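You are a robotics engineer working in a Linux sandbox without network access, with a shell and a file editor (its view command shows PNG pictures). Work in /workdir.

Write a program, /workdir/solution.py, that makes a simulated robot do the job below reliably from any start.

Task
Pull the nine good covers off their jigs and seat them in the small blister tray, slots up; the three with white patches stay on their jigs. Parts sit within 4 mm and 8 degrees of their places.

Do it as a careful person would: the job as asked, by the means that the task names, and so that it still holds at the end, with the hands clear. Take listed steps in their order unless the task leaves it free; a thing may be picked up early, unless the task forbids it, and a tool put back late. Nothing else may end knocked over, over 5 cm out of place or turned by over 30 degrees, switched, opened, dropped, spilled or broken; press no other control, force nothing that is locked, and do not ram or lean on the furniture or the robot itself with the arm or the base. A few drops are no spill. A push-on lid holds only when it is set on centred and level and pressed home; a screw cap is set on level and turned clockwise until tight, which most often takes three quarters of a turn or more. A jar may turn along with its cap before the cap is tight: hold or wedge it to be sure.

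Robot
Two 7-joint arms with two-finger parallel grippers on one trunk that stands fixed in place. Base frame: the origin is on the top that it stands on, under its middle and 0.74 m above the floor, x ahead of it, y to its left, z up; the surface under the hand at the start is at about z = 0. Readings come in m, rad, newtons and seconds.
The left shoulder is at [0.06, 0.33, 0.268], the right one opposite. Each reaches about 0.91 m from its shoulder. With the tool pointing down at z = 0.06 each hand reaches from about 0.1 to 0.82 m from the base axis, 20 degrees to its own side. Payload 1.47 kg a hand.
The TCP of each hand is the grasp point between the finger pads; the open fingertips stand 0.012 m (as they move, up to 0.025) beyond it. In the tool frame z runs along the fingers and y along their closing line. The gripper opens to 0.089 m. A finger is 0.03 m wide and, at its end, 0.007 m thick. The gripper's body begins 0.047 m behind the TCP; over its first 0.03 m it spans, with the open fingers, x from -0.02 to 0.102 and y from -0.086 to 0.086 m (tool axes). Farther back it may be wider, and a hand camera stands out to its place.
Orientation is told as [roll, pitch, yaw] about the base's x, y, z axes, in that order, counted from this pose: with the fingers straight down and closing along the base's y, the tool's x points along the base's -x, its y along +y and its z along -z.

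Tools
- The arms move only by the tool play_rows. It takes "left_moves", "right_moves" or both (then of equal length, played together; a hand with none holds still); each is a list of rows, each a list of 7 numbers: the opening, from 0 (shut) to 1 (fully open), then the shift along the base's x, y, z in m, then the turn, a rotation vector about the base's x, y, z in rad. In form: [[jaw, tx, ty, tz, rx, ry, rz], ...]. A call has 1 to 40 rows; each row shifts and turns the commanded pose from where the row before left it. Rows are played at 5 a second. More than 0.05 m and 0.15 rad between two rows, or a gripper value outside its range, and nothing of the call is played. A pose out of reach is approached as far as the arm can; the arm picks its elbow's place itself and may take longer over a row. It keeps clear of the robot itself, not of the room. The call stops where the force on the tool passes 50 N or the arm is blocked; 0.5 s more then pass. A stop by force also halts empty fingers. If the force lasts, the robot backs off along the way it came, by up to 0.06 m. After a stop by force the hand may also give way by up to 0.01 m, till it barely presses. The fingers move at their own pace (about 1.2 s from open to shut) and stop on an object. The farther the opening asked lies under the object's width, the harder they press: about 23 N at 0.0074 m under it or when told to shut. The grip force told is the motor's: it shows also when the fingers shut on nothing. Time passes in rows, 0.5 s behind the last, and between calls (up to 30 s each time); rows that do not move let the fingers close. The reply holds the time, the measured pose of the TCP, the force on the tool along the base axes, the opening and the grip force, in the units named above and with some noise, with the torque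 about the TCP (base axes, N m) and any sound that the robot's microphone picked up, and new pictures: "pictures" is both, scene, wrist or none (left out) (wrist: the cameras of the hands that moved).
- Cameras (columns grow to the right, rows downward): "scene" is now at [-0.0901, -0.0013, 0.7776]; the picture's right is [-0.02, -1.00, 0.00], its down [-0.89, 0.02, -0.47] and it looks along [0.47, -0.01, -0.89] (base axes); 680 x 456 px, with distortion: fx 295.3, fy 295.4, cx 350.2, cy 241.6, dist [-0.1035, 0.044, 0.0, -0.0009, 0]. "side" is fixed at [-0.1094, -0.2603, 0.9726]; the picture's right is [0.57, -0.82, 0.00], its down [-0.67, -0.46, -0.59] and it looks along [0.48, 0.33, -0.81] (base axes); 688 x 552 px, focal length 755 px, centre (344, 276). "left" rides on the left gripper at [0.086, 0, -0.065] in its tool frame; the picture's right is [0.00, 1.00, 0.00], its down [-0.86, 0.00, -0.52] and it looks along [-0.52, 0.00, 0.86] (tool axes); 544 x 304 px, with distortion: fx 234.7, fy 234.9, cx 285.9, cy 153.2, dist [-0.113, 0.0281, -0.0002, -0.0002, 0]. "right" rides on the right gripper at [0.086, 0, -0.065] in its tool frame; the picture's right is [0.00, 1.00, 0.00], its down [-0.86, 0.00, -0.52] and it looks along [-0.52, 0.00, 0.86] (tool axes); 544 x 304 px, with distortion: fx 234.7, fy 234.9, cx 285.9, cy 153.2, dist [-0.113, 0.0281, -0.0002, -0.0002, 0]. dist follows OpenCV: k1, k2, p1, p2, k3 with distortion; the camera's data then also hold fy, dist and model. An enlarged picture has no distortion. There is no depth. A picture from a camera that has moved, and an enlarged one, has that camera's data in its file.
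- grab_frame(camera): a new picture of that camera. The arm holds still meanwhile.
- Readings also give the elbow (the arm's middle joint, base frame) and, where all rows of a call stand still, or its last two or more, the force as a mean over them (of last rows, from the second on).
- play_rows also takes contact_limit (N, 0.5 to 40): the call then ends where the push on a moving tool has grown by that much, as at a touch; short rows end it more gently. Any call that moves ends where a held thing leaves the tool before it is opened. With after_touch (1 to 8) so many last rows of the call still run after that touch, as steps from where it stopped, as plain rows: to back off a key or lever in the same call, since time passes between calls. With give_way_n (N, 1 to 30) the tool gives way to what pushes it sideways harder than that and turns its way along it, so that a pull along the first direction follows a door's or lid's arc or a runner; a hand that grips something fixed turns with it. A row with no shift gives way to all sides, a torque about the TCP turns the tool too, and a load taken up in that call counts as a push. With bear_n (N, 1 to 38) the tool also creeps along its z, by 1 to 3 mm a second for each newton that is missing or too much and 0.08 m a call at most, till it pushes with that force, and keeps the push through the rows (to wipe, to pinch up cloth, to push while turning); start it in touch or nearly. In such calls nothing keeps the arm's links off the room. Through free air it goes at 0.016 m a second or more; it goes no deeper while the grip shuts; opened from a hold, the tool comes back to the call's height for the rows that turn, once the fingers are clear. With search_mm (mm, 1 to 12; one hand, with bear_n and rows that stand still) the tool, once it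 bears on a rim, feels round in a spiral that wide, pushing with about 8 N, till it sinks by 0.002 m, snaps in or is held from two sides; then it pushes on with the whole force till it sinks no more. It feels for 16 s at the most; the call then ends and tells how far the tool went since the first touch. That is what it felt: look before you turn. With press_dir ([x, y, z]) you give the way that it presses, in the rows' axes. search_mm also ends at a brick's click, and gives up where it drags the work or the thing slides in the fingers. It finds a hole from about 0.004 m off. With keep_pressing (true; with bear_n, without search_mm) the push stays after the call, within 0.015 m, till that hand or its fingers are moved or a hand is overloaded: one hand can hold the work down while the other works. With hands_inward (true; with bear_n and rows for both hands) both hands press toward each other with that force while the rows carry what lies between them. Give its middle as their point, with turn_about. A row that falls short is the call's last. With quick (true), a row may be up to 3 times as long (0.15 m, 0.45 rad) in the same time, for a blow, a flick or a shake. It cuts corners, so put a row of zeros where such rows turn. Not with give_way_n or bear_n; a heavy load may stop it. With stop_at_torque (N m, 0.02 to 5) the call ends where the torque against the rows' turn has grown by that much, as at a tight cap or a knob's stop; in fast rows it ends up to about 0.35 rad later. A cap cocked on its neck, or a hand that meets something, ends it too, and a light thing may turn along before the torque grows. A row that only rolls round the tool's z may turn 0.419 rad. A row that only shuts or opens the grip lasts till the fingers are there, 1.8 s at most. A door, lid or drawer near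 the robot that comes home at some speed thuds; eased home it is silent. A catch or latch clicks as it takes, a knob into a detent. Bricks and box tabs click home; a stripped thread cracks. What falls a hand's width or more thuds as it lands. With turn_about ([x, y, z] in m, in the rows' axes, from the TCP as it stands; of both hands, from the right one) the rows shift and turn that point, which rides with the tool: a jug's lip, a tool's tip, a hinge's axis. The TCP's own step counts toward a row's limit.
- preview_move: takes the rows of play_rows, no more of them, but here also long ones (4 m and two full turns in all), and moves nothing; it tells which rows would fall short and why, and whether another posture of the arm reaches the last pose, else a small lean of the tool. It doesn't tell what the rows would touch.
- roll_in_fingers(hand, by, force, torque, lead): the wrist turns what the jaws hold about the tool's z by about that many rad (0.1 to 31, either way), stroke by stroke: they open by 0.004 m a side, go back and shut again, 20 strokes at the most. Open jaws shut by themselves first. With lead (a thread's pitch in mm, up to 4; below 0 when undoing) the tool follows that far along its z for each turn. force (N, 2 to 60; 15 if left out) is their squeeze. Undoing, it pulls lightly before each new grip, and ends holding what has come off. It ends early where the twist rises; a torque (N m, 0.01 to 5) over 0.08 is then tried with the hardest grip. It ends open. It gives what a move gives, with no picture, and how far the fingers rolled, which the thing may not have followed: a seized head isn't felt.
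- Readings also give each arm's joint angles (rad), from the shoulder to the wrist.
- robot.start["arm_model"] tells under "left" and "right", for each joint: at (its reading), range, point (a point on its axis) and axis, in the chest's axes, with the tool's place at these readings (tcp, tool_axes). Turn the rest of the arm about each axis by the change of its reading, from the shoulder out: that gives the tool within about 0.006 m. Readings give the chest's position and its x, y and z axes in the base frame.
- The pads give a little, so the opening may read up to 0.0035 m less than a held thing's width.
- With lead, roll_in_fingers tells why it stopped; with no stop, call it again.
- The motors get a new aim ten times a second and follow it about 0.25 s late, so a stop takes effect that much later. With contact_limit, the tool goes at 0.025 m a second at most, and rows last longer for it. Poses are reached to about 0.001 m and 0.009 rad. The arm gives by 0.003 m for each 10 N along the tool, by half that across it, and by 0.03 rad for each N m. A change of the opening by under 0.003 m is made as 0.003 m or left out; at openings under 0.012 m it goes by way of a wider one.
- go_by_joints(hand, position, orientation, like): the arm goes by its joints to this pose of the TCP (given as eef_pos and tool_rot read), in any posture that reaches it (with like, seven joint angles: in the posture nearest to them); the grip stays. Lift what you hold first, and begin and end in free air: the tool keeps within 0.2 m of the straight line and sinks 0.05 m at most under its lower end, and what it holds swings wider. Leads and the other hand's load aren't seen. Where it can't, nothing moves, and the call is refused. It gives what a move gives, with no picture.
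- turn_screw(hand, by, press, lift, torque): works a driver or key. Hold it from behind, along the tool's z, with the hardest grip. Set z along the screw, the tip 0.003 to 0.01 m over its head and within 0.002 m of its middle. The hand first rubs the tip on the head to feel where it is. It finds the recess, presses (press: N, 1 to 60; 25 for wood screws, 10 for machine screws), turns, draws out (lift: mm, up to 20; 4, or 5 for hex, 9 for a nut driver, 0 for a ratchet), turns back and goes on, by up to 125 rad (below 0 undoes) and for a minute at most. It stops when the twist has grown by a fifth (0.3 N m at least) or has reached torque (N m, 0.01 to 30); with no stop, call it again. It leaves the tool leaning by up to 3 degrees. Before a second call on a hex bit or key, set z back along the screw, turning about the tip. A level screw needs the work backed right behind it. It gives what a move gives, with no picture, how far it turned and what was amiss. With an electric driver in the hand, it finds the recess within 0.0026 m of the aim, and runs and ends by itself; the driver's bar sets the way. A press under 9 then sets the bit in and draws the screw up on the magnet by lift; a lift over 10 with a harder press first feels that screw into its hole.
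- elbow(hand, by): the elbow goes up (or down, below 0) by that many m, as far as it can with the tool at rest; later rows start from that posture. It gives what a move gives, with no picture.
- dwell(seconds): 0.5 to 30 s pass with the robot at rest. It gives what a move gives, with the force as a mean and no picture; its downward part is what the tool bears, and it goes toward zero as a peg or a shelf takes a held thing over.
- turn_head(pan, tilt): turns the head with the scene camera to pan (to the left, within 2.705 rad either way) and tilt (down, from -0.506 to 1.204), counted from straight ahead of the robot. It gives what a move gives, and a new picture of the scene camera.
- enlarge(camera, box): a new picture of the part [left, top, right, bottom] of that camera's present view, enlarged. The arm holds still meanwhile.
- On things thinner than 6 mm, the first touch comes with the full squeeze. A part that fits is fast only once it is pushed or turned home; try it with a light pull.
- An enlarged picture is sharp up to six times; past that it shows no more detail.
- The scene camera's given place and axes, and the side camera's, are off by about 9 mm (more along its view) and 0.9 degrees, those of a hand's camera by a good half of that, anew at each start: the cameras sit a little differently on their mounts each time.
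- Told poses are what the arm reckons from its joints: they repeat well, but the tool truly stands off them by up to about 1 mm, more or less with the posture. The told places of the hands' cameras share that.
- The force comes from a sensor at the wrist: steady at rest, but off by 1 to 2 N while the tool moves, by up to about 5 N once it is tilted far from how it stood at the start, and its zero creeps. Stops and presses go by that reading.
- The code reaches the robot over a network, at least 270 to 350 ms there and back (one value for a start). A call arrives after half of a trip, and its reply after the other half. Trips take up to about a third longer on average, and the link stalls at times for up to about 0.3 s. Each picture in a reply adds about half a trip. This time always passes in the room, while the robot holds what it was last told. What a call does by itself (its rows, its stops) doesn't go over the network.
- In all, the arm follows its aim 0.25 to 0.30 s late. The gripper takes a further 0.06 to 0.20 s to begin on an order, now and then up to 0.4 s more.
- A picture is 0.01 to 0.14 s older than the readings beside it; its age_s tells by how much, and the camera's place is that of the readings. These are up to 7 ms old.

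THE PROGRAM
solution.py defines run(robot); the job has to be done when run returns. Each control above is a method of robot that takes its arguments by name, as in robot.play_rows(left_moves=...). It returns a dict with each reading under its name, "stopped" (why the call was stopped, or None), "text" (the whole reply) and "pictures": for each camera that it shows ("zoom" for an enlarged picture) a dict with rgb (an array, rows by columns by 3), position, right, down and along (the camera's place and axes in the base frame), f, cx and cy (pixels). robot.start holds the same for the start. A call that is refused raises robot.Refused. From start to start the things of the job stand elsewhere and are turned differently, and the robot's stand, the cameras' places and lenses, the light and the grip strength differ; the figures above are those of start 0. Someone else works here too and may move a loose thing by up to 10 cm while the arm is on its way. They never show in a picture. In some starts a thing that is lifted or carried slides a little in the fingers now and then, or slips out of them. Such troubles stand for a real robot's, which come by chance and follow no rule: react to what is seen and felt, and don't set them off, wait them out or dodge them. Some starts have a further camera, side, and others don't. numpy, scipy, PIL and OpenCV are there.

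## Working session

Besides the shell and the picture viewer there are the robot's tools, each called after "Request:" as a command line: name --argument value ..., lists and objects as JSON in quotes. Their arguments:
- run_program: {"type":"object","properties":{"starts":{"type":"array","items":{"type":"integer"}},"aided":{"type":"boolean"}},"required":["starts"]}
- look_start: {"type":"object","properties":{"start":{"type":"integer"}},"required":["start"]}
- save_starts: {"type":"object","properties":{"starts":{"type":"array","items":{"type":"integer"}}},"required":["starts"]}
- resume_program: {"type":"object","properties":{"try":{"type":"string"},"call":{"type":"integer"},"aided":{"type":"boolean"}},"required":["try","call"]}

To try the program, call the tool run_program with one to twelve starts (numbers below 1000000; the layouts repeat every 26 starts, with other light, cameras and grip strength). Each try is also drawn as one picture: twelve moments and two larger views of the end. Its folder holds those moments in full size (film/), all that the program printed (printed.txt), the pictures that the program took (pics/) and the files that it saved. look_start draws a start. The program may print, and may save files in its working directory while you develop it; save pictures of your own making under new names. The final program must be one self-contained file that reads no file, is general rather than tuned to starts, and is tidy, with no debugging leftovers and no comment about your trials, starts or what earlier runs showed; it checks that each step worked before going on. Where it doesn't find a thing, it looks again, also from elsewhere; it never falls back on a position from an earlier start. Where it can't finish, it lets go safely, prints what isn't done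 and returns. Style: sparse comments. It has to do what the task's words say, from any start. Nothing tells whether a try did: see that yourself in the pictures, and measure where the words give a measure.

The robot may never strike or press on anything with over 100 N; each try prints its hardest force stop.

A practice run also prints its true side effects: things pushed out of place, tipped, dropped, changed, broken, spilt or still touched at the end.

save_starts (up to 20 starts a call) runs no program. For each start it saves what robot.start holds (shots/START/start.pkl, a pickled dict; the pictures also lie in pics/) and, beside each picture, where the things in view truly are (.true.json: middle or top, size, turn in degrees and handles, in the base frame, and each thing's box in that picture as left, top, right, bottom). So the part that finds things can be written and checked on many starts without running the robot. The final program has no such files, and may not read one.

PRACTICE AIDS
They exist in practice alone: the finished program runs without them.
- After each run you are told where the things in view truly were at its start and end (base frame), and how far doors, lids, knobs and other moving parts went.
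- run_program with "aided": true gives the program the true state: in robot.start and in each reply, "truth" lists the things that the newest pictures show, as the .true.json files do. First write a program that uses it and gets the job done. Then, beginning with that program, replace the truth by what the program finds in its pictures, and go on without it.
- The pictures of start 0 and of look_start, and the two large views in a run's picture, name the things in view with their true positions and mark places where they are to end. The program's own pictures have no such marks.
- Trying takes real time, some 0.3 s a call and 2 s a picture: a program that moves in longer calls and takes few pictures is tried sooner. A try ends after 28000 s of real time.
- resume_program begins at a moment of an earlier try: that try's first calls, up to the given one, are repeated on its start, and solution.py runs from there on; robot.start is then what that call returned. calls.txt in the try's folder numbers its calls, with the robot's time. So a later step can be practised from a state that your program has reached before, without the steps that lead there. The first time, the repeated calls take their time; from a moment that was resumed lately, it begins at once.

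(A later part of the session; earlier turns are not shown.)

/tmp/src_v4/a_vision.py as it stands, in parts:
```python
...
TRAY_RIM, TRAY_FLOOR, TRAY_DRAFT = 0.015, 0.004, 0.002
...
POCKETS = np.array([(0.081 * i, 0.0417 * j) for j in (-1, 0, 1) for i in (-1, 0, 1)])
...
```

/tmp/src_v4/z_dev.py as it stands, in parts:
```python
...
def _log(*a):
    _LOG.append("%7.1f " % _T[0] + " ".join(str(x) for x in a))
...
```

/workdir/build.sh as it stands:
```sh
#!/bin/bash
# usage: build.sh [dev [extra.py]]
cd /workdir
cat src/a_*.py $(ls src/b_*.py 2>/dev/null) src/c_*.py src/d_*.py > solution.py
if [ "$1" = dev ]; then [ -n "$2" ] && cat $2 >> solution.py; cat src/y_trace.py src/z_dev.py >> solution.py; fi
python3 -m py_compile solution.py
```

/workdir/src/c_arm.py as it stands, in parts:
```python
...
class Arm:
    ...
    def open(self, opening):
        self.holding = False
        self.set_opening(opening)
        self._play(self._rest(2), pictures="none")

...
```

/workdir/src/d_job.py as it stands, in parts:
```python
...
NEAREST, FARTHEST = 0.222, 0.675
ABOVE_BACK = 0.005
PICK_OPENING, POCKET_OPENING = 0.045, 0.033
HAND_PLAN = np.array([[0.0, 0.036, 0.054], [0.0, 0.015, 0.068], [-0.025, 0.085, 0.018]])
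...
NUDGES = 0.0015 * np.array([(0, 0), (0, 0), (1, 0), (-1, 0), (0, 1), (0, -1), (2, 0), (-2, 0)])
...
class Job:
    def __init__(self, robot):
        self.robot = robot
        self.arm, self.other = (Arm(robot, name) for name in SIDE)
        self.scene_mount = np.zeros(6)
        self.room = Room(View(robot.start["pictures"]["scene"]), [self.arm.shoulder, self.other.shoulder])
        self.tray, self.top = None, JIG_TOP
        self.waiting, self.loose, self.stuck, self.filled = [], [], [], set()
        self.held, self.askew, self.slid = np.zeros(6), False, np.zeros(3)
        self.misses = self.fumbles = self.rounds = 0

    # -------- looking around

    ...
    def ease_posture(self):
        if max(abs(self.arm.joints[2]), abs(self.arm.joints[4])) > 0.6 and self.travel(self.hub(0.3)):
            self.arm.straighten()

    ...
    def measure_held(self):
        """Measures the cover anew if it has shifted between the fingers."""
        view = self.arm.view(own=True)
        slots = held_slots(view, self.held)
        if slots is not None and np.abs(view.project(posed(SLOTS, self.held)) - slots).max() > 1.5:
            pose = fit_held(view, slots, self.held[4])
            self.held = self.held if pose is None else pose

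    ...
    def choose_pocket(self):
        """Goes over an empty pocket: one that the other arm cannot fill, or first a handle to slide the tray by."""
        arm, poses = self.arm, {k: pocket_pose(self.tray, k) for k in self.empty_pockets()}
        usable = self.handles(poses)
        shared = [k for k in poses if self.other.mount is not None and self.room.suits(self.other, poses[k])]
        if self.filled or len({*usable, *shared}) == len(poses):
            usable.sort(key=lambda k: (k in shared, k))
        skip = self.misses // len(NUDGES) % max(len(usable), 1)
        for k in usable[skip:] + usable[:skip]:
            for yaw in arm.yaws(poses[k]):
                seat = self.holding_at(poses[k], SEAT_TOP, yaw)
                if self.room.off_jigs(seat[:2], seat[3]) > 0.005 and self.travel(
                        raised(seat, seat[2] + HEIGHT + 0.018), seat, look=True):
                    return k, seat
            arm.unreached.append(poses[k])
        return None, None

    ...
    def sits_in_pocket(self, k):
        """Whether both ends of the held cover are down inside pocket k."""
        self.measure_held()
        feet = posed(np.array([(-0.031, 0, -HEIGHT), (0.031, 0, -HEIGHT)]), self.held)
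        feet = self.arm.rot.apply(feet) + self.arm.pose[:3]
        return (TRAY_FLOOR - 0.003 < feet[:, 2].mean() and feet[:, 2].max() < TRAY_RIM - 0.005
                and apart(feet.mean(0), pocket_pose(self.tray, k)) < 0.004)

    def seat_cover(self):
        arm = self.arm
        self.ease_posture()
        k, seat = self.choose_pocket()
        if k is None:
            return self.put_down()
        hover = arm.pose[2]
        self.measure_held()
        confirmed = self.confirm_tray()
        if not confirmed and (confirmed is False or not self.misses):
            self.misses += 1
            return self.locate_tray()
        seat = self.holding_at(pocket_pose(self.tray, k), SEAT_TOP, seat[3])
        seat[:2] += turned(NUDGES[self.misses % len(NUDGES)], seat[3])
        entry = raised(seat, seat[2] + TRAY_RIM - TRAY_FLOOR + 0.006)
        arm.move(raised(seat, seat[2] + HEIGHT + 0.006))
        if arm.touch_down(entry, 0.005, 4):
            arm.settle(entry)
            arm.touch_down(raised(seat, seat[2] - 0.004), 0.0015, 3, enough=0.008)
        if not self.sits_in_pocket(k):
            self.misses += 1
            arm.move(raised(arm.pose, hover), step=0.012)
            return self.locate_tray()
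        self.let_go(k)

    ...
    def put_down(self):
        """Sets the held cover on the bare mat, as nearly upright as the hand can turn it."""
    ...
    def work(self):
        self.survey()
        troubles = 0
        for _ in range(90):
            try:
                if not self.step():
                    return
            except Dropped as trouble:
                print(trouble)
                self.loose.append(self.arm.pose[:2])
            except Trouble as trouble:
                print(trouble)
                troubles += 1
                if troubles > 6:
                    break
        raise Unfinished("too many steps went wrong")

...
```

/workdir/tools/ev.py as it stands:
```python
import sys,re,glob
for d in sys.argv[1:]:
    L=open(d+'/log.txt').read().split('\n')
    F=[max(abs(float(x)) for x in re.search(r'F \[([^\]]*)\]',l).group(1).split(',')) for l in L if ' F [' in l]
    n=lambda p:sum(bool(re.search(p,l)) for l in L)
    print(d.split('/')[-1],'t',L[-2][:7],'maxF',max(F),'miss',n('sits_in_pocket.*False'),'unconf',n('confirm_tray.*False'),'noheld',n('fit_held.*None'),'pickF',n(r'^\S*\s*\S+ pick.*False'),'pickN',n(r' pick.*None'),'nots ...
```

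Request:
run_program --starts '[120,121,122,123,124,125,126,127,128,129,130,131]' --aided false

```text
start 120: the program ran to its end; ended at 300 s after 163 calls; force stops 0; side effects: none; picture: runs/019_start120/film.png
truly, at the start (base frame, m): small blister tray middle [0.203, 0.002, 0.008], turned -117.0 degrees; good cover middle [0.38, 0.27, 0.124], turned -76.0 degrees; good cover middle [0.38, 0.094, 0.124], turned -85.0 degrees; good cover middle [0.38, 0.006, 0.124], turned -59.0 degrees; good cover middle [0.38, -0.17, 0.124], turned -117.0 degrees; good cover middle [0.46, 0.27, 0.124], turned -108.0 degrees; good cover middle [0.46, 0.182, 0.124], turned -82.0 degrees; good cover middle [0.46, 0.094, 0.124], turned -64.0 degrees; good cover middle [0.46, -0.082, 0.124], turned -120.0 degrees; good cover middle [0.46, -0.17, 0.124], turned -73.0 degrees; patchy cover middle [0.38, 0.182, 0.124], turned -112.0 degrees; trial jig middle [0.38, 0.182, 0.086], turned -112.0 degrees; patchy cover middle [0.38, -0.082, 0.124], turned -99.0 degrees; trial jig middle [0.38, 0.094, 0.086], turned -85.0 degrees; trial jig middle [0.38, 0.27, 0.086], turned -76.0 degrees; trial jig middle [0.38, -0.17, 0.086], turned -117.0 degrees
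truly, at the end (base frame, m): small blister tray middle [0.203, 0.002, 0.008], turned -117.0 degrees; good cover middle [0.166, 0.02, 0.02], turned -117.0 degrees; good cover middle [0.241, -0.018, 0.02], turned -118.0 degrees; good cover middle [0.204, -0.091, 0.02], turned -117.0 degrees; good cover middle [0.278, 0.054, 0.02], turned -117.0 degrees; good cover middle [0.203, 0.092, 0.02], turned -117.0 degrees; good cover middle [0.129, -0.052, 0.02], turned -118.0 degrees; good cover middle [0.205, 0.002, 0.02], turned -117.0 degrees; good cover middle [0.168, -0.071, 0.02], turned -117.0 degrees; good cover middle [0.241, 0.073, 0.02], turned -117.0 degrees; patchy cover middle [0.46, 0.006, 0.124], turned -96.0 degrees; trial jig middle [0.38, 0.094, 0.086], turned -85.0 degrees; trial jig middle [0.38, 0.006, 0.086], turned -59.0 degrees; trial jig middle [0.46, 0.094, 0.086], turned -64.0 degrees; trial jig middle [0.46, 0.006, 0.086], turned -96.0 degrees; patchy cover middle [0.38, 0.182, 0.124], turned -112.0 degrees
Done: all 9 good covers are seated in the tray

start 121: the program ran to its end; ended at 297 s after 168 calls; force stops 0; side effects: none; picture: runs/019_start121/film.png
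truly, at the start (base frame, m): small blister tray middle [0.212, -0.094, 0.008], turned 48.0 degrees; good cover middle [0.38, 0.27, 0.124], turned -76.0 degrees; good cover middle [0.38, 0.094, 0.124], turned -85.0 degrees; good cover middle [0.38, 0.006, 0.124], turned -59.0 degrees; good cover middle [0.38, -0.17, 0.124], turned -117.0 degrees; good cover middle [0.46, 0.27, 0.124], turned -108.0 degrees; good cover middle [0.46, 0.182, 0.124], turned -82.0 degrees; good cover middle [0.46, 0.094, 0.124], turned -64.0 degrees; good cover middle [0.46, -0.082, 0.124], turned -120.0 degrees; good cover middle [0.46, -0.17, 0.124], turned -73.0 degrees; patchy cover middle [0.38, 0.182, 0.124], turned -112.0 degrees; trial jig middle [0.38, 0.094, 0.086], turned -85.0 degrees; trial jig middle [0.38, 0.182, 0.086], turned -112.0 degrees; trial jig middle [0.38, -0.17, 0.086], turned -117.0 degrees; trial jig middle [0.46, 0.094, 0.086], turned -64.0 degrees; patchy cover middle [0.38, -0.082, 0.124], turned -99.0 degrees
truly, at the end (base frame, m): small blister tray middle [0.212, -0.095, 0.008], turned 48.0 degrees; good cover middle [0.182, -0.067, 0.02], turned -132.0 degrees; good cover middle [0.157, -0.156, 0.02], turned -132.0 degrees; good cover middle [0.243, -0.124, 0.02], turned -132.0 degrees; good cover middle [0.19, -0.183, 0.02], turned -131.0 degrees; good cover middle [0.234, -0.007, 0.02], turned -132.0 degrees; good cover middle [0.127, -0.127, 0.02], turned -132.0 degrees; good cover middle [0.266, -0.035, 0.02], turned -132.0 degrees; good cover middle [0.297, -0.064, 0.02], turned -132.0 degrees; good cover middle [0.213, -0.096, 0.02], turned -132.0 degrees; patchy cover middle [0.46, 0.006, 0.124], turned -96.0 degrees; trial jig middle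 [0.38, 0.094, 0.086], turned -85.0 degrees; trial jig middle [0.38, 0.006, 0.086], turned -59.0 degrees; trial jig middle [0.46, 0.094, 0.086], turned -64.0 degrees; trial jig middle [0.46, 0.006, 0.086], turned -96.0 degrees; patchy cover middle [0.38, 0.182, 0.124], turned -112.0 degrees
Done: all 9 good covers are seated in the tray

start 122: the program ran to its end; ended at 363 s after 197 calls; force stops 0; side effects: none; picture: runs/019_start122/film.png
truly, at the start (base frame, m): small blister tray middle [0.199, -0.045, 0.008], turned 88.0 degrees; good cover middle [0.33, 0.17, 0.124], turned -76.0 degrees; good cover middle [0.33, -0.006, 0.124], turned -85.0 degrees; good cover middle [0.33, -0.094, 0.124], turned -59.0 degrees; good cover middle [0.33, -0.27, 0.124], turned -117.0 degrees; good cover middle [0.41, 0.17, 0.124], turned -108.0 degrees; good cover middle [0.41, 0.082, 0.124], turned -82.0 degrees; good cover middle [0.41, -0.006, 0.124], turned -64.0 degrees; good cover middle [0.41, -0.182, 0.124], turned -120.0 degrees; good cover middle [0.41, -0.27, 0.124], turned -73.0 degrees; patchy cover middle [0.33, 0.082, 0.124], turned -112.0 degrees; trial jig middle [0.33, 0.082, 0.086], turned -112.0 degrees; trial jig middle [0.33, -0.006, 0.086], turned -85.0 degrees; outer plate middle [0.272, -0.72, 0.015], turned -90.0 degrees; outer plate middle [0.318, -0.72, 0.015], turned -90.0 degrees; inner link middle [0.285, -0.63, 0.009], turned -20.0 degrees
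truly, at the end (base frame, m): small blister tray middle [0.201, -0.043, 0.008], turned 87.0 degrees; good cover middle [0.247, 0.035, 0.02], turned -92.0 degrees; good cover middle [0.202, -0.044, 0.02], turned -93.0 degrees; good cover middle [0.24, -0.127, 0.02], turned -93.0 degrees; good cover middle [0.156, -0.122, 0.02], turned -93.0 degrees; good cover middle [0.159, -0.041, 0.02], turned -93.0 degrees; good cover middle [0.198, -0.123, 0.02], turned -93.0 degrees; good cover middle [0.244, -0.045, 0.02], turned -93.0 degrees; good cover middle [0.206, 0.038, 0.02], turned -92.0 degrees; good cover middle [0.163, 0.039, 0.02], turned -93.0 degrees; patchy cover middle [0.41, -0.094, 0.124], turned -96.0 degrees; trial jig middle [0.33, -0.094, 0.086], turned -59.0 degrees; trial jig middle [0.33, -0.006, 0.086], turned -85.0 degrees; trial jig middle [0.41, -0.094, 0.086], turned -96.0 degrees; trial jig middle [0.41, -0.006, 0.086], turned -64.0 degrees; patchy cover middle [0.33, 0.082, 0.124], turned -112.0 degrees
Done: all 9 good covers are seated in the tray

start 123: the program ran to its end; ended at 351 s after 197 calls; force stops 0; side effects: none; picture: runs/019_start123/film.png
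truly, at the start (base frame, m): small blister tray middle [0.178, -0.131, 0.008], turned -83.0 degrees; good cover middle [0.33, 0.07, 0.124], turned -76.0 degrees; good cover middle [0.33, -0.106, 0.124], turned -85.0 degrees; good cover middle [0.33, -0.194, 0.124], turned -59.0 degrees; good cover middle [0.33, -0.37, 0.124], turned -117.0 degrees; good cover middle [0.41, 0.07, 0.124], turned -108.0 degrees; good cover middle [0.41, -0.018, 0.124], turned -82.0 degrees; good cover middle [0.41, -0.106, 0.124], turned -64.0 degrees; good cover middle [0.41, -0.282, 0.124], turned -120.0 degrees; good cover middle [0.41, -0.37, 0.124], turned -73.0 degrees; trial jig middle [0.41, -0.018, 0.086], turned -82.0 degrees; trial jig middle [0.41, -0.106, 0.086], turned -64.0 degrees; trial jig middle [0.41, 0.07, 0.086], turned -108.0 degrees; patchy cover middle [0.33, -0.018, 0.124], turned -112.0 degrees; trial jig middle [0.33, -0.018, 0.086], turned -112.0 degrees; trial jig middle [0.33, -0.106, 0.086], turned -85.0 degrees
truly, at the end (base frame, m): small blister tray middle [0.181, -0.13, 0.008], turned -83.0 degrees; good cover middle [0.233, -0.204, 0.02], turned -83.0 degrees; good cover middle [0.181, -0.131, 0.02], turned -83.0 degrees; good cover middle [0.223, -0.124, 0.02], turned -83.0 degrees; good cover middle [0.139, -0.134, 0.02], turned -83.0 degrees; good cover middle [0.172, -0.05, 0.02], turned -83.0 degrees; good cover middle [0.214, -0.045, 0.02], turned -83.0 degrees; good cover middle [0.191, -0.211, 0.02], turned -83.0 degrees; good cover middle [0.148, -0.214, 0.02], turned -84.0 degrees; good cover middle [0.131, -0.054, 0.02], turned -83.0 degrees; patchy cover middle [0.41, -0.194, 0.124], turned -96.0 degrees; trial jig middle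 [0.33, -0.106, 0.086], turned -85.0 degrees; trial jig middle [0.33, -0.194, 0.086], turned -59.0 degrees; trial jig middle [0.41, -0.106, 0.086], turned -64.0 degrees; trial jig middle [0.41, -0.194, 0.086], turned -96.0 degrees; patchy cover middle [0.33, -0.018, 0.124], turned -112.0 degrees
Done: all 9 good covers are seated in the tray

start 124: the program ran to its end; ended at 358 s after 195 calls; force stops 0; side effects: none; picture: runs/019_start124/film.png
truly, at the start (base frame, m): small blister tray middle [0.206, 0.123, 0.008], turned -146.0 degrees; good cover middle [0.38, 0.27, 0.124], turned -76.0 degrees; good cover middle [0.38, 0.094, 0.124], turned -85.0 degrees; good cover middle [0.38, 0.006, 0.124], turned -59.0 degrees; good cover middle [0.38, -0.17, 0.124], turned -117.0 degrees; good cover middle [0.46, 0.27, 0.124], turned -108.0 degrees; good cover middle [0.46, 0.182, 0.124], turned -82.0 degrees; good cover middle [0.46, 0.094, 0.124], turned -64.0 degrees; good cover middle [0.46, -0.082, 0.124], turned -120.0 degrees; good cover middle [0.46, -0.17, 0.124], turned -73.0 degrees; patchy cover middle [0.38, -0.082, 0.124], turned -99.0 degrees; trial jig middle [0.38, -0.082, 0.086], turned -99.0 degrees; patchy cover middle [0.38, 0.182, 0.124], turned -112.0 degrees; trial jig middle [0.46, -0.082, 0.086], turned -120.0 degrees; trial jig middle [0.38, -0.17, 0.086], turned -117.0 degrees; trial jig middle [0.38, 0.27, 0.086], turned -76.0 degrees
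truly, at the end (base frame, m): small blister tray middle [0.205, 0.121, 0.008], turned -146.0 degrees; good cover middle [0.23, 0.086, 0.02], turned -146.0 degrees; good cover middle [0.205, 0.122, 0.02], turned -146.0 degrees; good cover middle [0.162, 0.041, 0.02], turned -146.0 degrees; good cover middle [0.181, 0.156, 0.02], turned -146.0 degrees; good cover middle [0.116, 0.11, 0.02], turned -146.0 degrees; good cover middle [0.138, 0.074, 0.02], turned -146.0 degrees; good cover middle [0.297, 0.131, 0.02], turned -146.0 degrees; good cover middle [0.272, 0.165, 0.02], turned -146.0 degrees; good cover middle [0.25, 0.201, 0.02], turned -146.0 degrees; patchy cover middle [0.46, 0.006, 0.124], turned -96.0 degrees; trial jig middle [0.38, 0.006, 0.086], turned -59.0 degrees; trial jig middle [0.38, 0.094, 0.086], turned -85.0 degrees; trial jig middle [0.46, 0.006, 0.086], turned -96.0 degrees; trial jig middle [0.46, 0.094, 0.086], turned -64.0 degrees; patchy cover middle [0.38, -0.082, 0.124], turned -99.0 degrees
Done: all 9 good covers are seated in the tray

start 125: the program ran to its end; ended at 365 s after 192 calls; force stops 0; side effects: none; picture: runs/019_start125/film.png
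truly, at the start (base frame, m): small blister tray middle [0.198, 0.177, 0.008], turned -169.0 degrees; good cover middle [0.38, 0.27, 0.124], turned -76.0 degrees; good cover middle [0.38, 0.094, 0.124], turned -85.0 degrees; good cover middle [0.38, 0.006, 0.124], turned -59.0 degrees; good cover middle [0.38, -0.17, 0.124], turned -117.0 degrees; good cover middle [0.46, 0.27, 0.124], turned -108.0 degrees; good cover middle [0.46, 0.182, 0.124], turned -82.0 degrees; good cover middle [0.46, 0.094, 0.124], turned -64.0 degrees; good cover middle [0.46, -0.082, 0.124], turned -120.0 degrees; good cover middle [0.46, -0.17, 0.124], turned -73.0 degrees; trial jig middle [0.38, 0.27, 0.086], turned -76.0 degrees; patchy cover middle [0.38, 0.182, 0.124], turned -112.0 degrees; trial jig middle [0.46, 0.27, 0.086], turned -108.0 degrees; trial jig middle [0.38, 0.182, 0.086], turned -112.0 degrees; trial jig middle [0.46, 0.182, 0.086], turned -82.0 degrees; trial jig middle [0.46, -0.082, 0.086], turned -120.0 degrees
truly, at the end (base frame, m): small blister tray middle [0.198, 0.175, 0.008], turned -170.0 degrees; good cover middle [0.285, 0.147, 0.02], turned -170.0 degrees; good cover middle [0.206, 0.135, 0.02], turned -170.0 degrees; good cover middle [0.125, 0.119, 0.02], turned -170.0 degrees; good cover middle [0.11, 0.201, 0.02], turned -170.0 degrees; good cover middle [0.191, 0.216, 0.02], turned -170.0 degrees; good cover middle [0.197, 0.176, 0.02], turned -170.0 degrees; good cover middle [0.118, 0.16, 0.02], turned -170.0 degrees; good cover middle [0.278, 0.188, 0.02], turned -170.0 degrees; good cover middle [0.271, 0.23, 0.02], turned -170.0 degrees; patchy cover middle [0.46, 0.006, 0.124], turned -96.0 degrees; trial jig middle [0.38, 0.094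, 0.086], turned -85.0 degrees; trial jig middle [0.38, 0.006, 0.086], turned -59.0 degrees; trial jig middle [0.46, 0.094, 0.086], turned -64.0 degrees; trial jig middle [0.46, 0.006, 0.086], turned -96.0 degrees; patchy cover middle [0.38, 0.182, 0.124], turned -112.0 degrees
Done: all 9 good covers are seated in the tray

start 126: the program ran to its end; ended at 1330 s after 914 calls; force stops 0; side effects: none; picture: runs/019_start126/film.png
truly, at the start (base frame, m): small blister tray middle [0.232, 0.068, 0.008], turned -80.0 degrees; good cover middle [0.38, 0.27, 0.124], turned -76.0 degrees; good cover middle [0.38, 0.094, 0.124], turned -85.0 degrees; good cover middle [0.38, 0.006, 0.124], turned -59.0 degrees; good cover middle [0.38, -0.17, 0.124], turned -117.0 degrees; good cover middle [0.46, 0.27, 0.124], turned -108.0 degrees; good cover middle [0.46, 0.182, 0.124], turned -82.0 degrees; good cover middle [0.46, 0.094, 0.124], turned -64.0 degrees; good cover middle [0.46, -0.082, 0.124], turned -120.0 degrees; good cover middle [0.46, -0.17, 0.124], turned -73.0 degrees; patchy cover middle [0.38, -0.082, 0.124], turned -99.0 degrees; trial jig middle [0.38, -0.082, 0.086], turned -99.0 degrees; trial jig middle [0.38, -0.17, 0.086], turned -117.0 degrees; trial jig middle [0.46, -0.082, 0.086], turned -120.0 degrees; trial jig middle [0.46, -0.17, 0.086], turned -73.0 degrees; patchy cover middle [0.38, 0.182, 0.124], turned -112.0 degrees
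truly, at the end (base frame, m): small blister tray middle [0.224, 0.051, 0.008], turned -80.0 degrees; good cover middle [0.38, 0.27, 0.124], turned -76.0 degrees; good cover middle [0.223, 0.05, 0.02], turned -80.0 degrees; good cover middle [0.279, -0.023, 0.02], turned -80.0 degrees; good cover middle [0.251, 0.137, 0.02], turned -80.0 degrees; good cover middle [0.46, 0.27, 0.124], turned -108.0 degrees; good cover middle [0.46, 0.182, 0.124], turned -82.0 degrees; good cover middle [0.266, 0.057, 0.02], turned -80.0 degrees; good cover middle [0.358, 0.447, 0.016], turned -70.0 degrees; good cover middle [0.46, -0.17, 0.124], turned -73.0 degrees; patchy cover middle [0.46, 0.006, 0.124], turned -96.0 degrees; trial jig middle [0.38, 0.006, 0.086], turned -59.0 degrees; trial jig middle [0.46, 0.006, 0.086], turned -96.0 degrees; trial jig middle [0.38, 0.094, 0.086], turned -85.0 degrees; trial jig middle [0.46, 0.094, 0.086], turned -64.0 degrees; patchy cover middle [0.38, -0.082, 0.124], turned -99.0 degrees
Stopped: too many steps went wrong | Not done: 5 of the 9 good covers are not in the tray, 4 of them still on jigs

start 127: the program ran to its end; ended at 357 s after 205 calls; force stops 0; side effects: none; picture: runs/019_start127/film.png
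truly, at the start (base frame, m): small blister tray middle [0.237, -0.147, 0.008], turned 90.0 degrees; good cover middle [0.33, 0.17, 0.124], turned -76.0 degrees; good cover middle [0.33, -0.006, 0.124], turned -85.0 degrees; good cover middle [0.33, -0.094, 0.124], turned -59.0 degrees; good cover middle [0.33, -0.27, 0.124], turned -117.0 degrees; good cover middle [0.41, 0.17, 0.124], turned -108.0 degrees; good cover middle [0.41, 0.082, 0.124], turned -82.0 degrees; good cover middle [0.41, -0.006, 0.124], turned -64.0 degrees; good cover middle [0.41, -0.182, 0.124], turned -120.0 degrees; good cover middle [0.41, -0.27, 0.124], turned -73.0 degrees; trial jig middle [0.41, -0.27, 0.086], turned -73.0 degrees; trial jig middle [0.33, -0.27, 0.086], turned -117.0 degrees; trial jig middle [0.41, -0.006, 0.086], turned -64.0 degrees; patchy cover middle [0.41, -0.094, 0.124], turned -96.0 degrees; trial jig middle [0.41, 0.082, 0.086], turned -82.0 degrees; trial jig middle [0.41, -0.182, 0.086], turned -120.0 degrees
truly, at the end (base frame, m): small blister tray middle [0.237, -0.146, 0.008], turned 90.0 degrees; good cover middle [0.279, -0.066, 0.02], turned -90.0 degrees; good cover middle [0.28, -0.226, 0.02], turned -90.0 degrees; good cover middle [0.239, -0.147, 0.02], turned -90.0 degrees; good cover middle [0.195, -0.226, 0.02], turned -90.0 degrees; good cover middle [0.196, -0.145, 0.02], turned -90.0 degrees; good cover middle [0.238, -0.226, 0.02], turned -90.0 degrees; good cover middle [0.28, -0.145, 0.02], turned -90.0 degrees; good cover middle [0.238, -0.066, 0.02], turned -90.0 degrees; good cover middle [0.196, -0.066, 0.02], turned -89.0 degrees; patchy cover middle [0.41, -0.094, 0.124], turned -96.0 degrees; trial jig middle [0.33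, -0.006, 0.086], turned -85.0 degrees; trial jig middle [0.41, -0.006, 0.086], turned -64.0 degrees; trial jig middle [0.33, -0.094, 0.086], turned -59.0 degrees; trial jig middle [0.41, -0.094, 0.086], turned -96.0 degrees; patchy cover middle [0.33, 0.082, 0.124], turned -112.0 degrees
Done: all 9 good covers are seated in the tray

start 128: the program ran to its end; ended at 293 s after 167 calls; force stops 0; side effects: none; picture: runs/019_start128/film.png
truly, at the start (base frame, m): small blister tray middle [0.228, 0.004, 0.008], turned 86.0 degrees; good cover middle [0.38, 0.27, 0.124], turned -76.0 degrees; good cover middle [0.38, 0.094, 0.124], turned -85.0 degrees; good cover middle [0.38, 0.006, 0.124], turned -59.0 degrees; good cover middle [0.38, -0.17, 0.124], turned -117.0 degrees; good cover middle [0.46, 0.27, 0.124], turned -108.0 degrees; good cover middle [0.46, 0.182, 0.124], turned -82.0 degrees; good cover middle [0.46, 0.094, 0.124], turned -64.0 degrees; good cover middle [0.46, -0.082, 0.124], turned -120.0 degrees; good cover middle [0.46, -0.17, 0.124], turned -73.0 degrees; patchy cover middle [0.38, 0.182, 0.124], turned -112.0 degrees; trial jig middle [0.38, -0.17, 0.086], turned -117.0 degrees; patchy cover middle [0.38, -0.082, 0.124], turned -99.0 degrees; trial jig middle [0.38, 0.182, 0.086], turned -112.0 degrees; trial jig middle [0.46, 0.182, 0.086], turned -82.0 degrees; trial jig middle [0.38, -0.082, 0.086], turned -99.0 degrees
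truly, at the end (base frame, m): small blister tray middle [0.228, 0.004, 0.008], turned 86.0 degrees; good cover middle [0.187, 0.007, 0.02], turned -94.0 degrees; good cover middle [0.271, 0.001, 0.02], turned -94.0 degrees; good cover middle [0.265, -0.08, 0.02], turned -95.0 degrees; good cover middle [0.277, 0.081, 0.02], turned -94.0 degrees; good cover middle [0.193, 0.088, 0.02], turned -95.0 degrees; good cover middle [0.18, -0.074, 0.02], turned -94.0 degrees; good cover middle [0.229, 0.004, 0.02], turned -94.0 degrees; good cover middle [0.223, -0.077, 0.02], turned -95.0 degrees; good cover middle [0.235, 0.085, 0.02], turned -94.0 degrees; patchy cover middle [0.46, 0.006, 0.124], turned -96.0 degrees; trial jig middle [0.38, 0.006, 0.086], turned -59.0 degrees; trial jig middle [0.38, 0.094, 0.086], turned -85.0 degrees; trial jig middle [0.46, 0.094, 0.086], turned -64.0 degrees; trial jig middle [0.46, 0.006, 0.086], turned -96.0 degrees; patchy cover middle [0.38, 0.182, 0.124], turned -112.0 degrees
Done: all 9 good covers are seated in the tray

start 129: the program ran to its end; ended at 369 s after 219 calls; force stops 0; side effects: none; picture: runs/019_start129/film.png
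truly, at the start (base frame, m): small blister tray middle [0.192, 0.171, 0.008], turned -105.0 degrees; good cover middle [0.389, 0.134, 0.124], turned -121.0 degrees; good cover middle [0.264, 0.01, 0.124], turned -130.0 degrees; good cover middle [0.202, -0.052, 0.124], turned -104.0 degrees; good cover middle [0.078, -0.177, 0.124], turned -162.0 degrees; good cover middle [0.445, 0.078, 0.124], turned -153.0 degrees; good cover middle [0.383, 0.015, 0.124], turned -127.0 degrees; good cover middle [0.321, -0.047, 0.124], turned -109.0 degrees; good cover middle [0.197, -0.171, 0.124], turned -165.0 degrees; good cover middle [0.134, -0.233, 0.124], turned -118.0 degrees; patchy cover middle [0.259, -0.109, 0.124], turned -141.0 degrees; trial jig middle [0.389, 0.134, 0.086], turned -121.0 degrees; patchy cover middle [0.327, 0.072, 0.124], turned -157.0 degrees; trial jig middle [0.321, -0.047, 0.086], turned -109.0 degrees; trial jig middle [0.259, -0.109, 0.086], turned -141.0 degrees; trial jig middle [0.327, 0.072, 0.086], turned -157.0 degrees
truly, at the end (base frame, m): small blister tray middle [0.193, 0.174, 0.008], turned -104.0 degrees; good cover middle [0.215, 0.086, 0.02], turned -104.0 degrees; good cover middle [0.193, 0.173, 0.02], turned -102.0 degrees; good cover middle [0.235, 0.164, 0.02], turned -104.0 degrees; good cover middle [0.153, 0.184, 0.02], turned -104.0 degrees; good cover middle [0.214, 0.253, 0.02], turned -104.0 degrees; good cover middle [0.255, 0.243, 0.02], turned -104.0 degrees; good cover middle [0.174, 0.094, 0.02], turned -104.0 degrees; good cover middle [0.133, 0.106, 0.02], turned -104.0 degrees; good cover middle [0.173, 0.263, 0.02], turned -104.0 degrees; patchy cover middle [0.259, -0.109, 0.124], turned -141.0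 degrees; trial jig middle [0.202, -0.052, 0.086], turned -104.0 degrees; trial jig middle [0.259, -0.109, 0.086], turned -141.0 degrees; trial jig middle [0.321, -0.047, 0.086], turned -109.0 degrees; trial jig middle [0.264, 0.01, 0.086], turned -130.0 degrees; patchy cover middle [0.14, -0.115, 0.124], turned -144.0 degrees
Done: all 9 good covers are seated in the tray

start 130: the program ran to its end; ended at 316 s after 183 calls; force stops 0; side effects: none; picture: runs/019_start130/film.png
truly, at the start (base frame, m): small blister tray middle [0.187, 0.054, 0.008], turned -80.0 degrees; good cover middle [0.38, 0.27, 0.124], turned -76.0 degrees; good cover middle [0.38, 0.094, 0.124], turned -85.0 degrees; good cover middle [0.38, 0.006, 0.124], turned -59.0 degrees; good cover middle [0.38, -0.17, 0.124], turned -117.0 degrees; good cover middle [0.46, 0.27, 0.124], turned -108.0 degrees; good cover middle [0.46, 0.182, 0.124], turned -82.0 degrees; good cover middle [0.46, 0.094, 0.124], turned -64.0 degrees; good cover middle [0.46, -0.082, 0.124], turned -120.0 degrees; good cover middle [0.46, -0.17, 0.124], turned -73.0 degrees; patchy cover middle [0.38, 0.182, 0.124], turned -112.0 degrees; trial jig middle [0.38, 0.182, 0.086], turned -112.0 degrees; trial jig middle [0.38, 0.27, 0.086], turned -76.0 degrees; trial jig middle [0.46, 0.182, 0.086], turned -82.0 degrees; trial jig middle [0.46, 0.27, 0.086], turned -108.0 degrees; trial jig middle [0.38, 0.094, 0.086], turned -85.0 degrees
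truly, at the end (base frame, m): small blister tray middle [0.188, 0.033, 0.008], turned -80.0 degrees; good cover middle [0.174, 0.113, 0.02], turned -80.0 degrees; good cover middle [0.189, 0.032, 0.02], turned -80.0 degrees; good cover middle [0.244, -0.039, 0.02], turned -80.0 degrees; good cover middle [0.216, 0.119, 0.02], turned -80.0 degrees; good cover middle [0.132, 0.105, 0.02], turned -80.0 degrees; good cover middle [0.161, -0.054, 0.02], turned -80.0 degrees; good cover middle [0.23, 0.039, 0.02], turned -80.0 degrees; good cover middle [0.204, -0.048, 0.02], turned -80.0 degrees; good cover middle [0.147, 0.024, 0.02], turned -80.0 degrees; patchy cover middle [0.46, 0.006, 0.124], turned -96.0 degrees; trial jig middle [0.38, 0.006, 0.086], turned -59.0 degrees; trial jig middle [0.38, 0.094, 0.086], turned -85.0 degrees; trial jig middle [0.46, 0.006, 0.086], turned -96.0 degrees; trial jig middle [0.46, 0.094, 0.086], turned -64.0 degrees; patchy cover middle [0.38, 0.182, 0.124], turned -112.0 degrees
Done: all 9 good covers are seated in the tray

start 131: the program ran to its end; ended at 328 s after 194 calls; force stops 0; side effects: none; picture: runs/019_start131/film.png
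truly, at the start (base frame, m): small blister tray middle [0.216, 0.071, 0.008], turned -72.0 degrees; good cover middle [0.38, 0.27, 0.124], turned -76.0 degrees; good cover middle [0.38, 0.094, 0.124], turned -85.0 degrees; good cover middle [0.38, 0.006, 0.124], turned -59.0 degrees; good cover middle [0.38, -0.17, 0.124], turned -117.0 degrees; good cover middle [0.46, 0.27, 0.124], turned -108.0 degrees; good cover middle [0.46, 0.182, 0.124], turned -82.0 degrees; good cover middle [0.46, 0.094, 0.124], turned -64.0 degrees; good cover middle [0.46, -0.082, 0.124], turned -120.0 degrees; good cover middle [0.46, -0.17, 0.124], turned -73.0 degrees; patchy cover middle [0.38, 0.182, 0.124], turned -112.0 degrees; trial jig middle [0.38, 0.182, 0.086], turned -112.0 degrees; trial jig middle [0.38, 0.094, 0.086], turned -85.0 degrees; patchy cover middle [0.38, -0.082, 0.124], turned -99.0 degrees; trial jig middle [0.46, 0.182, 0.086], turned -82.0 degrees; trial jig middle [0.38, 0.27, 0.086], turned -76.0 degrees
truly, at the end (base frame, m): small blister tray middle [0.217, 0.068, 0.008], turned -72.0 degrees; good cover middle [0.203, -0.02, 0.02], turned -72.0 degrees; good cover middle [0.218, 0.07, 0.02], turned -72.0 degrees; good cover middle [0.283, 0.005, 0.02], turned -72.0 degrees; good cover middle [0.233, 0.159, 0.02], turned -72.0 degrees; good cover middle [0.152, 0.132, 0.02], turned -72.0 degrees; good cover middle [0.193, 0.146, 0.02], turned -72.0 degrees; good cover middle [0.258, 0.081, 0.02], turned -72.0 degrees; good cover middle [0.243, -0.008, 0.02], turned -72.0 degrees; good cover middle [0.177, 0.057, 0.02], turned -72.0 degrees; patchy cover middle [0.46, 0.006, 0.124], turned -96.0 degrees; trial jig middle [0.38, 0.006, 0.086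], turned -59.0 degrees; trial jig middle [0.38, 0.094, 0.086], turned -85.0 degrees; trial jig middle [0.46, 0.094, 0.086], turned -64.0 degrees; trial jig middle [0.46, 0.006, 0.086], turned -96.0 degrees; patchy cover middle [0.38, 0.182, 0.124], turned -112.0 degrees
Done: all 9 good covers are seated in the tray
```

```bash
cd /workdir && python3 tools/ev.py runs/019* | cut -c1-140; grep -v "^ *[0-9.]* *#" runs/019_start126/log.txt | grep -v "fit_tray\|seat_cover\|is_seated" | awk '$1>130' | cut -c1-170 | head -60
```

```text
019_start120 t   300.1 maxF 1.9 miss 0 unconf 0 noheld 0 pickF 0 pickN 0 notseated 2 slide 0 prevfail 0 raised 0 thud 0 | 
019_start121 t   296.7 maxF 2.5 miss 0 unconf 0 noheld 0 pickF 0 pickN 0 notseated 3 slide 0 prevfail 0 raised 0 thud 0 | 
019_start122 t   363.3 maxF 2.0 miss 0 unconf 0 noheld 0 pickF 0 pickN 0 notseated 4 slide 2 prevfail 0 raised 0 thud 0 | 
019_start123 t   350.5 maxF 2.2 miss 0 unconf 0 noheld 0 pickF 0 pickN 0 notseated 4 slide 2 prevfail 0 raised 0 thud 0 | 
019_start124 t   357.8 maxF 1.8 miss 0 unconf 0 noheld 0 pickF 0 pickN 0 notseated 4 slide 2 prevfail 0 raised 0 thud 0 | 
019_start125 t   364.7 maxF 2.6 miss 0 unconf 0 noheld 0 pickF 0 pickN 0 notseated 4 slide 2 prevfail 0 raised 0 thud 0 | 
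019_start126 t  1330.0 maxF 2.8 miss 80 unconf 0 noheld 0 pickF 0 pickN 0 notseated 1 slide 1 prevfail 0 raised 0 thud 0 | SAY Stopped: too 
019_start127 t   356.4 maxF 3.2 miss 0 unconf 0 noheld 0 pickF 0 pickN 0 notseated 6 slide 2 prevfail 0 raised 0 thud 0 | 
019_start128 t   292.3 maxF 2.2 miss 0 unconf 0 noheld 0 pickF 0 pickN 0 notseated 4 slide 0 prevfail 0 raised 0 thud 0 | 
019_start129 t   368.7 maxF 2.2 miss 1 unconf 0 noheld 0 pickF 0 pickN 0 notseated 8 slide 2 prevfail 0 raised 0 thud 0 | 
019_start130 t   316.2 maxF 1.8 miss 0 unconf 0 noheld 0 pickF 0 pickN 0 notseated 2 slide 1 prevfail 0 raised 0 thud 0 | 
019_start131 t   328.3 maxF 1.5 miss 0 unconf 0 noheld 0 pickF 0 pickN 0 notseated 5 slide 2 prevfail 0 raised 0 thud 0 | 
  133.6 pick([ 0.3805 -0.1696  1.0951], 0.1397) -> True
  140.0 choose_pocket() -> (2, [ 0.2508  0.1349  0.0394  1.7469 -0.    ])
  140.0 confirm_tray() -> True
  146.7 sits_in_pocket(2) -> True
  151.4 confirm_tray() -> True
  160.6 pick([ 0.4603 -0.0814  1.0476], 0.1397) -> True
  166.3 choose_pocket() -> (3, [ 0.2385 -0.0319  0.04    1.7477 -0.    ])
  166.3 fit_held(View, [[282.6185 232.8237] [283.6456 274.229 ]], 0.0000) -> [-0.0014  0.0003  0.0003  0.      0.0016  0.    ]
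  166.3 confirm_tray() -> True
  173.5 fit_held(View, [[282.7399 235.6801] [283.7432 277.2881]], 0.0016) -> [-0.0013  0.0003  0.0018  0.     -0.0022  0.    ]
  173.5 sits_in_pocket(3) -> False
  181.5 choose_pocket() -> (3, [ 0.2383 -0.031   0.0332  1.7477  0.0022])
  181.5 confirm_tray() -> True
  188.5 sits_in_pocket(3) -> False
  196.2 choose_pocket() -> (3, [ 0.2383 -0.0306  0.0332  1.7477  0.0022])
  196.2 confirm_tray() -> True
  203.1 sits_in_pocket(3) -> False
  210.9 choose_pocket() -> (3, [ 0.2384 -0.0309  0.0332  1.7461  0.0022])
  210.9 confirm_tray() -> True
  218.0 sits_in_pocket(3) -> False
  225.8 choose_pocket() -> (3, [ 0.238  -0.0306  0.0332  1.7453  0.0022])
  225.8 confirm_tray() -> True
  232.8 sits_in_pocket(3) -> False
  240.6 choose_pocket() -> (3, [ 0.2384 -0.0302  0.0332  1.7469  0.0022])
  240.6 confirm_tray() -> True
  247.6 sits_in_pocket(3) -> False
  255.3 choose_pocket() -> (3, [ 0.2384 -0.0303  0.0332  1.7469  0.0022])
  255.3 fit_held(View, [[282.2002 239.567 ] [283.7962 282.2593]], -0.0022) -> [-0.0017  0.0002  0.004   0.     -0.0099  0.    ]
  255.3 confirm_tray() -> True
  261.5 sits_in_pocket(3) -> False
  269.4 choose_pocket() -> (3, [ 0.2384 -0.0302  0.031   1.7477  0.0099])
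  269.4 confirm_tray() -> True
  275.6 sits_in_pocket(3) -> False
  283.1 choose_pocket() -> (5, [0.2101 0.1291 0.031  1.7461 0.0099])
  283.1 confirm_tray() -> True
  289.7 sits_in_pocket(5) -> False
  297.6 choose_pocket() -> (5, [0.2099 0.1292 0.031  1.7485 0.0099])
  297.6 fit_held(View, [[282.651  243.6451] [283.7083 285.212 ]], -0.0099) -> [-0.0006  0.0002  0.0049  0.      0.0031  0.    ]
  297.6 confirm_tray() -> True
  304.1 sits_in_pocket(5) -> False
  311.7 choose_pocket() -> (5, [ 0.2103  0.128   0.0301  1.7477 -0.0031])
  311.7 confirm_tray() -> True
  318.1 sits_in_pocket(5) -> False
  326.0 choose_pocket() -> (5, [ 0.21    0.1282  0.0301  1.7485 -0.0031])
  326.0 fit_held(View, [[282.2396 249.6694] [283.7701 288.9566]], 0.0031) -> [0.0013 0.0003 0.0057 0.     0.0254 0.    ]
  326.0 confirm_tray() -> True
  332.3 sits_in_pocket(5) -> False
  340.5 choose_pocket() -> (5, [ 0.2102  0.1262  0.0293  1.7477 -0.0254])
  340.5 confirm_tray() -> True
  346.8 sits_in_pocket(5) -> False
  355.0 choose_pocket() -> (5, [ 0.2104  0.1261  0.0293  1.7477 -0.0254])
  355.0 confirm_tray() -> True
  361.2 sits_in_pocket(5) -> False
  369.4 choose_pocket() -> (5, [ 0.2106  0.1261  0.0293  1.7461 -0.0254])
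  369.4 confirm_tray() -> True
  375.7 sits_in_pocket(5) -> False
  383.8 choose_pocket() -> (5, [ 0.2102  0.1268  0.0293  1.7485 -0.0254])
  383.8 confirm_tray() -> True
  390.2 sits_in_pocket(5) -> False
  398.4 choose_pocket() -> (6, [ 0.1977 -0.0403  0.0293  1.7485 -0.0254])
```

```bash
cd /workdir && awk '($1>=140 && $1<=150) || ($1>=155 && $1<=190) || ($1>=318 && $1<=333)' runs/019_start126/log.txt | grep " #" | sed 's/J \[[^]]*\]//' | cut -c1-135; tail -25 runs/019_start126/log.txt | grep -v " #" | cut -c1-150
```

```text
  140.0   #88 l 16 [0.2508, 0.1355, 0.0878] [0.002, 0.002, 1.744] F [-0.1, 0.2, -0.2] op 0.025  PIC 
  141.2   #89 l 1 [0.2502, 0.1339, 0.0766] [0.002, 0.002, 1.744] F [-0.1, 0.0, -0.1] op 0.025   
  143.1   #90 l 5 [0.251, 0.1353, 0.0564] [-0.007, 0.002, 1.752] F [0.3, 0.2, 0.0] op 0.025   
  146.7   #91 l 15 [0.2513, 0.1355, 0.0403] [0.002, 0.002, 1.753] F [0.0, 0.1, 0.4] op 0.025   STOP stopped in row 14 (left hand): the 
  146.7   #92 grab_frame {camera=left}
  148.7   #93 l 2 [0.2512, 0.1354, 0.0403] [0.002, -0.008, 1.752] F [-0.1, 0.3, -0.1] op 0.0326   
  155.7   #97 l 15 [0.4613, -0.0826, 0.1893] [0.005, -0.002, 1.046] F [0.1, 0.1, 0.3] op 0.0448  PIC 
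  156.9   #98 l 1 [0.4592, -0.0812, 0.1673] [-0.009, 0.0, 1.045] F [-0.1, -0.1, 0.3] op 0.0448   
  158.8   #99 l 5 [0.4598, -0.081, 0.1442] [0.005, -0.002, 1.054] F [0.0, 0.0, 0.1] op 0.0448   
  160.6   #100 l 2 [0.4603, -0.0812, 0.1447] [0.004, -0.002, 1.052] F [0.5, -0.4, 0.5] op 0.025   
  162.6   #101 l 6 [0.4605, -0.081, 0.1788] [0.006, -0.002, 1.054] F [0.1, 0.3, -0.3] op 0.025    heard: pop
  166.3   #103 l 13 [0.2378, -0.032, 0.0888] [-0.005, 0.003, 1.749] F [-0.3, 0.2, -0.2] op 0.0243  PIC 
  167.6   #104 l 1 [0.2391, -0.0304, 0.0715] [-0.005, 0.003, 1.749] F [0.2, 0.3, 0.2] op 0.0243   
  169.3   #105 l 4 [0.238, -0.0311, 0.0518] [0.003, -0.007, 1.747] F [0.2, 0.1, -0.4] op 0.0243   
  172.2   #106 l 15 [0.2384, -0.0304, 0.0404] [0.004, -0.005, 1.749] F [0.2, -0.1, -0.2] op 0.0243   STOP stopped in row 11 (left hand)
  173.5   #107 l 7 [0.2385, -0.0306, 0.0404] [0.004, -0.005, 1.749] F [0.1, 0.3, 0.1] op 0.0243   STOP stopped in row 2 (left hand): th
  173.5   #108 grab_frame {camera=left}
  175.8   #109 l 5 [0.2381, -0.0301, 0.089] [-0.005, -0.005, 1.749] F [-0.2, 0.3, -0.2] op 0.0243   
  178.5   #111 l 8 [0.2238, 0.0467, 0.2043] [0.002, 0.351, 1.749] F [0.5, 0.0, -0.4] op 0.0243  PIC 
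  181.5   #113 l 8 [0.2385, -0.0307, 0.0827] [0.0, 0.009, 1.747] F [0.2, 0.4, -0.3] op 0.0243  PIC 
  182.8   #114 l 1 [0.2385, -0.0309, 0.0706] [0.0, 0.0, 1.747] F [0.2, 0.0, -0.2] op 0.0243   
  184.6   #115 l 5 [0.2384, -0.0308, 0.0491] [0.0, 0.0, 1.747] F [0.0, -0.2, -0.3] op 0.0243   
  187.1   #116 l 14 [0.2388, -0.031, 0.0401] [0.0, 0.0, 1.747] F [0.3, 0.0, 0.5] op 0.0243   STOP stopped in row 9 (left hand): the for
  188.5   #117 l 8 [0.2389, -0.0312, 0.0401] [0.0, 0.0, 1.747] F [0.5, -0.3, 0.3] op 0.0243   STOP stopped in row 2 (left hand): the fo
  188.5   #118 grab_frame {camera=left}
  318.1   #207 l 10 [0.2105, 0.1292, 0.0403] [0.0, -0.002, 1.745] F [0.4, 0.2, 0.4] op 0.0243   STOP stopped in row 2 (left hand): the 
  318.1   #208 grab_frame {camera=left}
  320.3   #209 l 4 [0.21, 0.1298, 0.0788] [0.0, -0.002, 1.745] F [-0.2, 0.2, 0.1] op 0.0243   
  323.0   #211 l 8 [0.2253, 0.0479, 0.2042] [0.007, 0.346, 1.753] F [0.1, 0.1, -0.6] op 0.0243  PIC 
  326.0   #213 l 8 [0.2093, 0.1279, 0.0792] [-0.003, 0.0, 1.747] F [0.1, 0.1, 0.2] op 0.0243  PIC 
  327.3   #214 l 1 [0.2105, 0.1246, 0.067] [-0.004, -0.026, 1.749] F [-0.5, 0.2, 0.0] op 0.0243   
  329.1   #215 l 5 [0.2103, 0.1248, 0.0464] [0.005, -0.026, 1.747] F [-0.3, -0.1, 0.2] op 0.0243   
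  331.0   #216 l 15 [0.2107, 0.125, 0.0406] [-0.003, -0.027, 1.747] F [0.0, -0.2, 0.0] op 0.0243   STOP stopped in row 6 (left hand): t
  332.3   #217 l 11 [0.2108, 0.1248, 0.0406] [-0.003, -0.027, 1.747] F [-0.3, 0.0, 0.6] op 0.0243   STOP stopped in row 2 (left hand): 
  332.3   #218 grab_frame {camera=left}
 1294.6 choose_pocket() -> (8, [ 0.1704  0.1171  0.0271  1.7422 -0.1129])
 1294.6 fit_tray(View, [0.224  0.0508 1.7422], 0.0040) -> ([0.2235 0.0514 1.7422], [0.006 0.118])
 1294.6 confirm_tray() -> True
 1300.3 sits_in_pocket(8) -> False
 1305.3 fit_tray(View, [0.2236 0.0508 1.7422]) -> ([0.2237 0.0506 1.7438], [0.155 0.4  ])
 1305.3 seat_cover() -> View
 1305.3 SAY Stopped: too many steps went wrong
 1319.4 reach_in([ 0.36    0.44    0.0295  1.9222 -0.1   ]) -> True
 1325.5 put_down() -> None
 1330.0 SAY Not done: 5 of the 9 good covers are not in the tray, 4 of them still on jigs
```

```bash
cd /workdir && python3 - <<'EOF'
p='src/d_job.py'; s=open(p).read()
def rep(a,b):
    global s
    assert s.count(a)==1,(s.count(a),a)
    s=s.replace(a,b)
rep("ABOVE_BACK = 0.005\n","ABOVE_BACK, DEEPEST_HOLD = 0.005, 0.003\n")
rep("feet[:, 2].max() < TRAY_RIM - 0.005","feet[:, 2].max() < TRAY_RIM - 0.0025")
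rep('''        self.misses = self.fumbles = self.rounds = 0
''','''        self.misses = self.fumbles = self.rounds = 0
        self.pocket_misses = [0] * len(POCKETS)
''')
rep('''        skip = self.misses // len(NUDGES) % max(len(usable), 1)
        for k in usable[skip:] + usable[:skip]:
''','''        for k in sorted(usable, key=lambda k: self.pocket_misses[k] // len(NUDGES)):
''')
rep('''    def seat_cover(self):
        arm = self.arm
        self.ease_posture()
        k, seat = self.choose_pocket()
        if k is None:
            return self.put_down()
        hover = arm.pose[2]
        self.measure_held()
''','''    def seat_cover(self):
        """One try at a pocket; a cover that is badly held, or keeps missing, is put down to be gripped anew."""
        arm = self.arm
        self.ease_posture()
        k, seat = self.choose_pocket()
        hover = arm.pose[2]
        self.measure_held()
        if k is None or self.held[2] > DEEPEST_HOLD or self.misses > 5:
            return self.put_down()
''')
rep("NUDGES[self.misses % len(NUDGES)]","NUDGES[self.pocket_misses[k] % len(NUDGES)]")
rep('''        if not self.sits_in_pocket(k):
            self.misses += 1
''','''        if not self.sits_in_pocket(k):
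            self.misses += 1
            self.pocket_misses[k] += 1
''')
rep("for _ in range(90):","for _ in range(120):")
open(p,'w').write(s)
EOF
cat > /tmp/x_regrip.py <<'EOF'

_ONCE = set()
_choose = Job.choose_pocket
def _choose_regrip(self):
    n = len(self.filled)
    if n in (0, 5) and n not in _ONCE:
        _ONCE.add(n); self.misses = 6; _log("HARNESS regrip")
    return _choose(self)
Job.choose_pocket = _choose_regrip
EOF
./build.sh dev /tmp/x_regrip.py; awk 'length>120{print FILENAME":"FNR": "$0}' src/[a-d]_*.py
```

```text
src/b_cover.py:19:     half = np.r_[[(WIDTH / 2 - wall, -HEIGHT)], [(WIDTH / 2, z) for z in np.linspace(-HEIGHT, -ARCH, 4, endpoint=False)],
src/b_cover.py:23:     shell = [(step * (k - (slices - 1) / 2), *at, 0, dz * step, -dy * step) for k in range(slices) for at, (dy, dz) in strips]
src/b_cover.py:24:     shell += [(end * LENGTH / 2, *(0.88 * at), end * 2 * wall * np.hypot(*run), 0, 0) for end in (-1, 1) for at, run in strips]
src/c_arm.py:86:             self.note(self.robot.go_by_joints(hand=self.name, position=self.pose[:3].tolist(), like=np.array(like).tolist(),
src/d_job.py:80:         return reach > margin and (on_jig or any(self.off_jigs(pose[:2], yaw) > 0.006 + margin for yaw in arm.yaws(pose)))
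src/d_job.py:307:                      for back, pitch in ((0.0, 0.35), (0.04, 0.2), (0.07, 0.0), (-0.03, 0.5)) for yaw in arm.yaws(self.tray)]
src/d_job.py:395:         if None in arms and self.other.mount is None and not self.filled and not self.find_slide(self.better_places(), self.empty_pockets()):
src/d_job.py:570:             if all(apart(pocket, xy) > 0.07 for xy in hiding) and not (is_seated(view, self.tray, k) or self.check_pocket(k)):
src/d_job.py:637:             poses = [pose for pose in poses if self.room.inside_mat(pose) > 0.14 and self.room.off_robot(pose[:2]) > 0.09]
```

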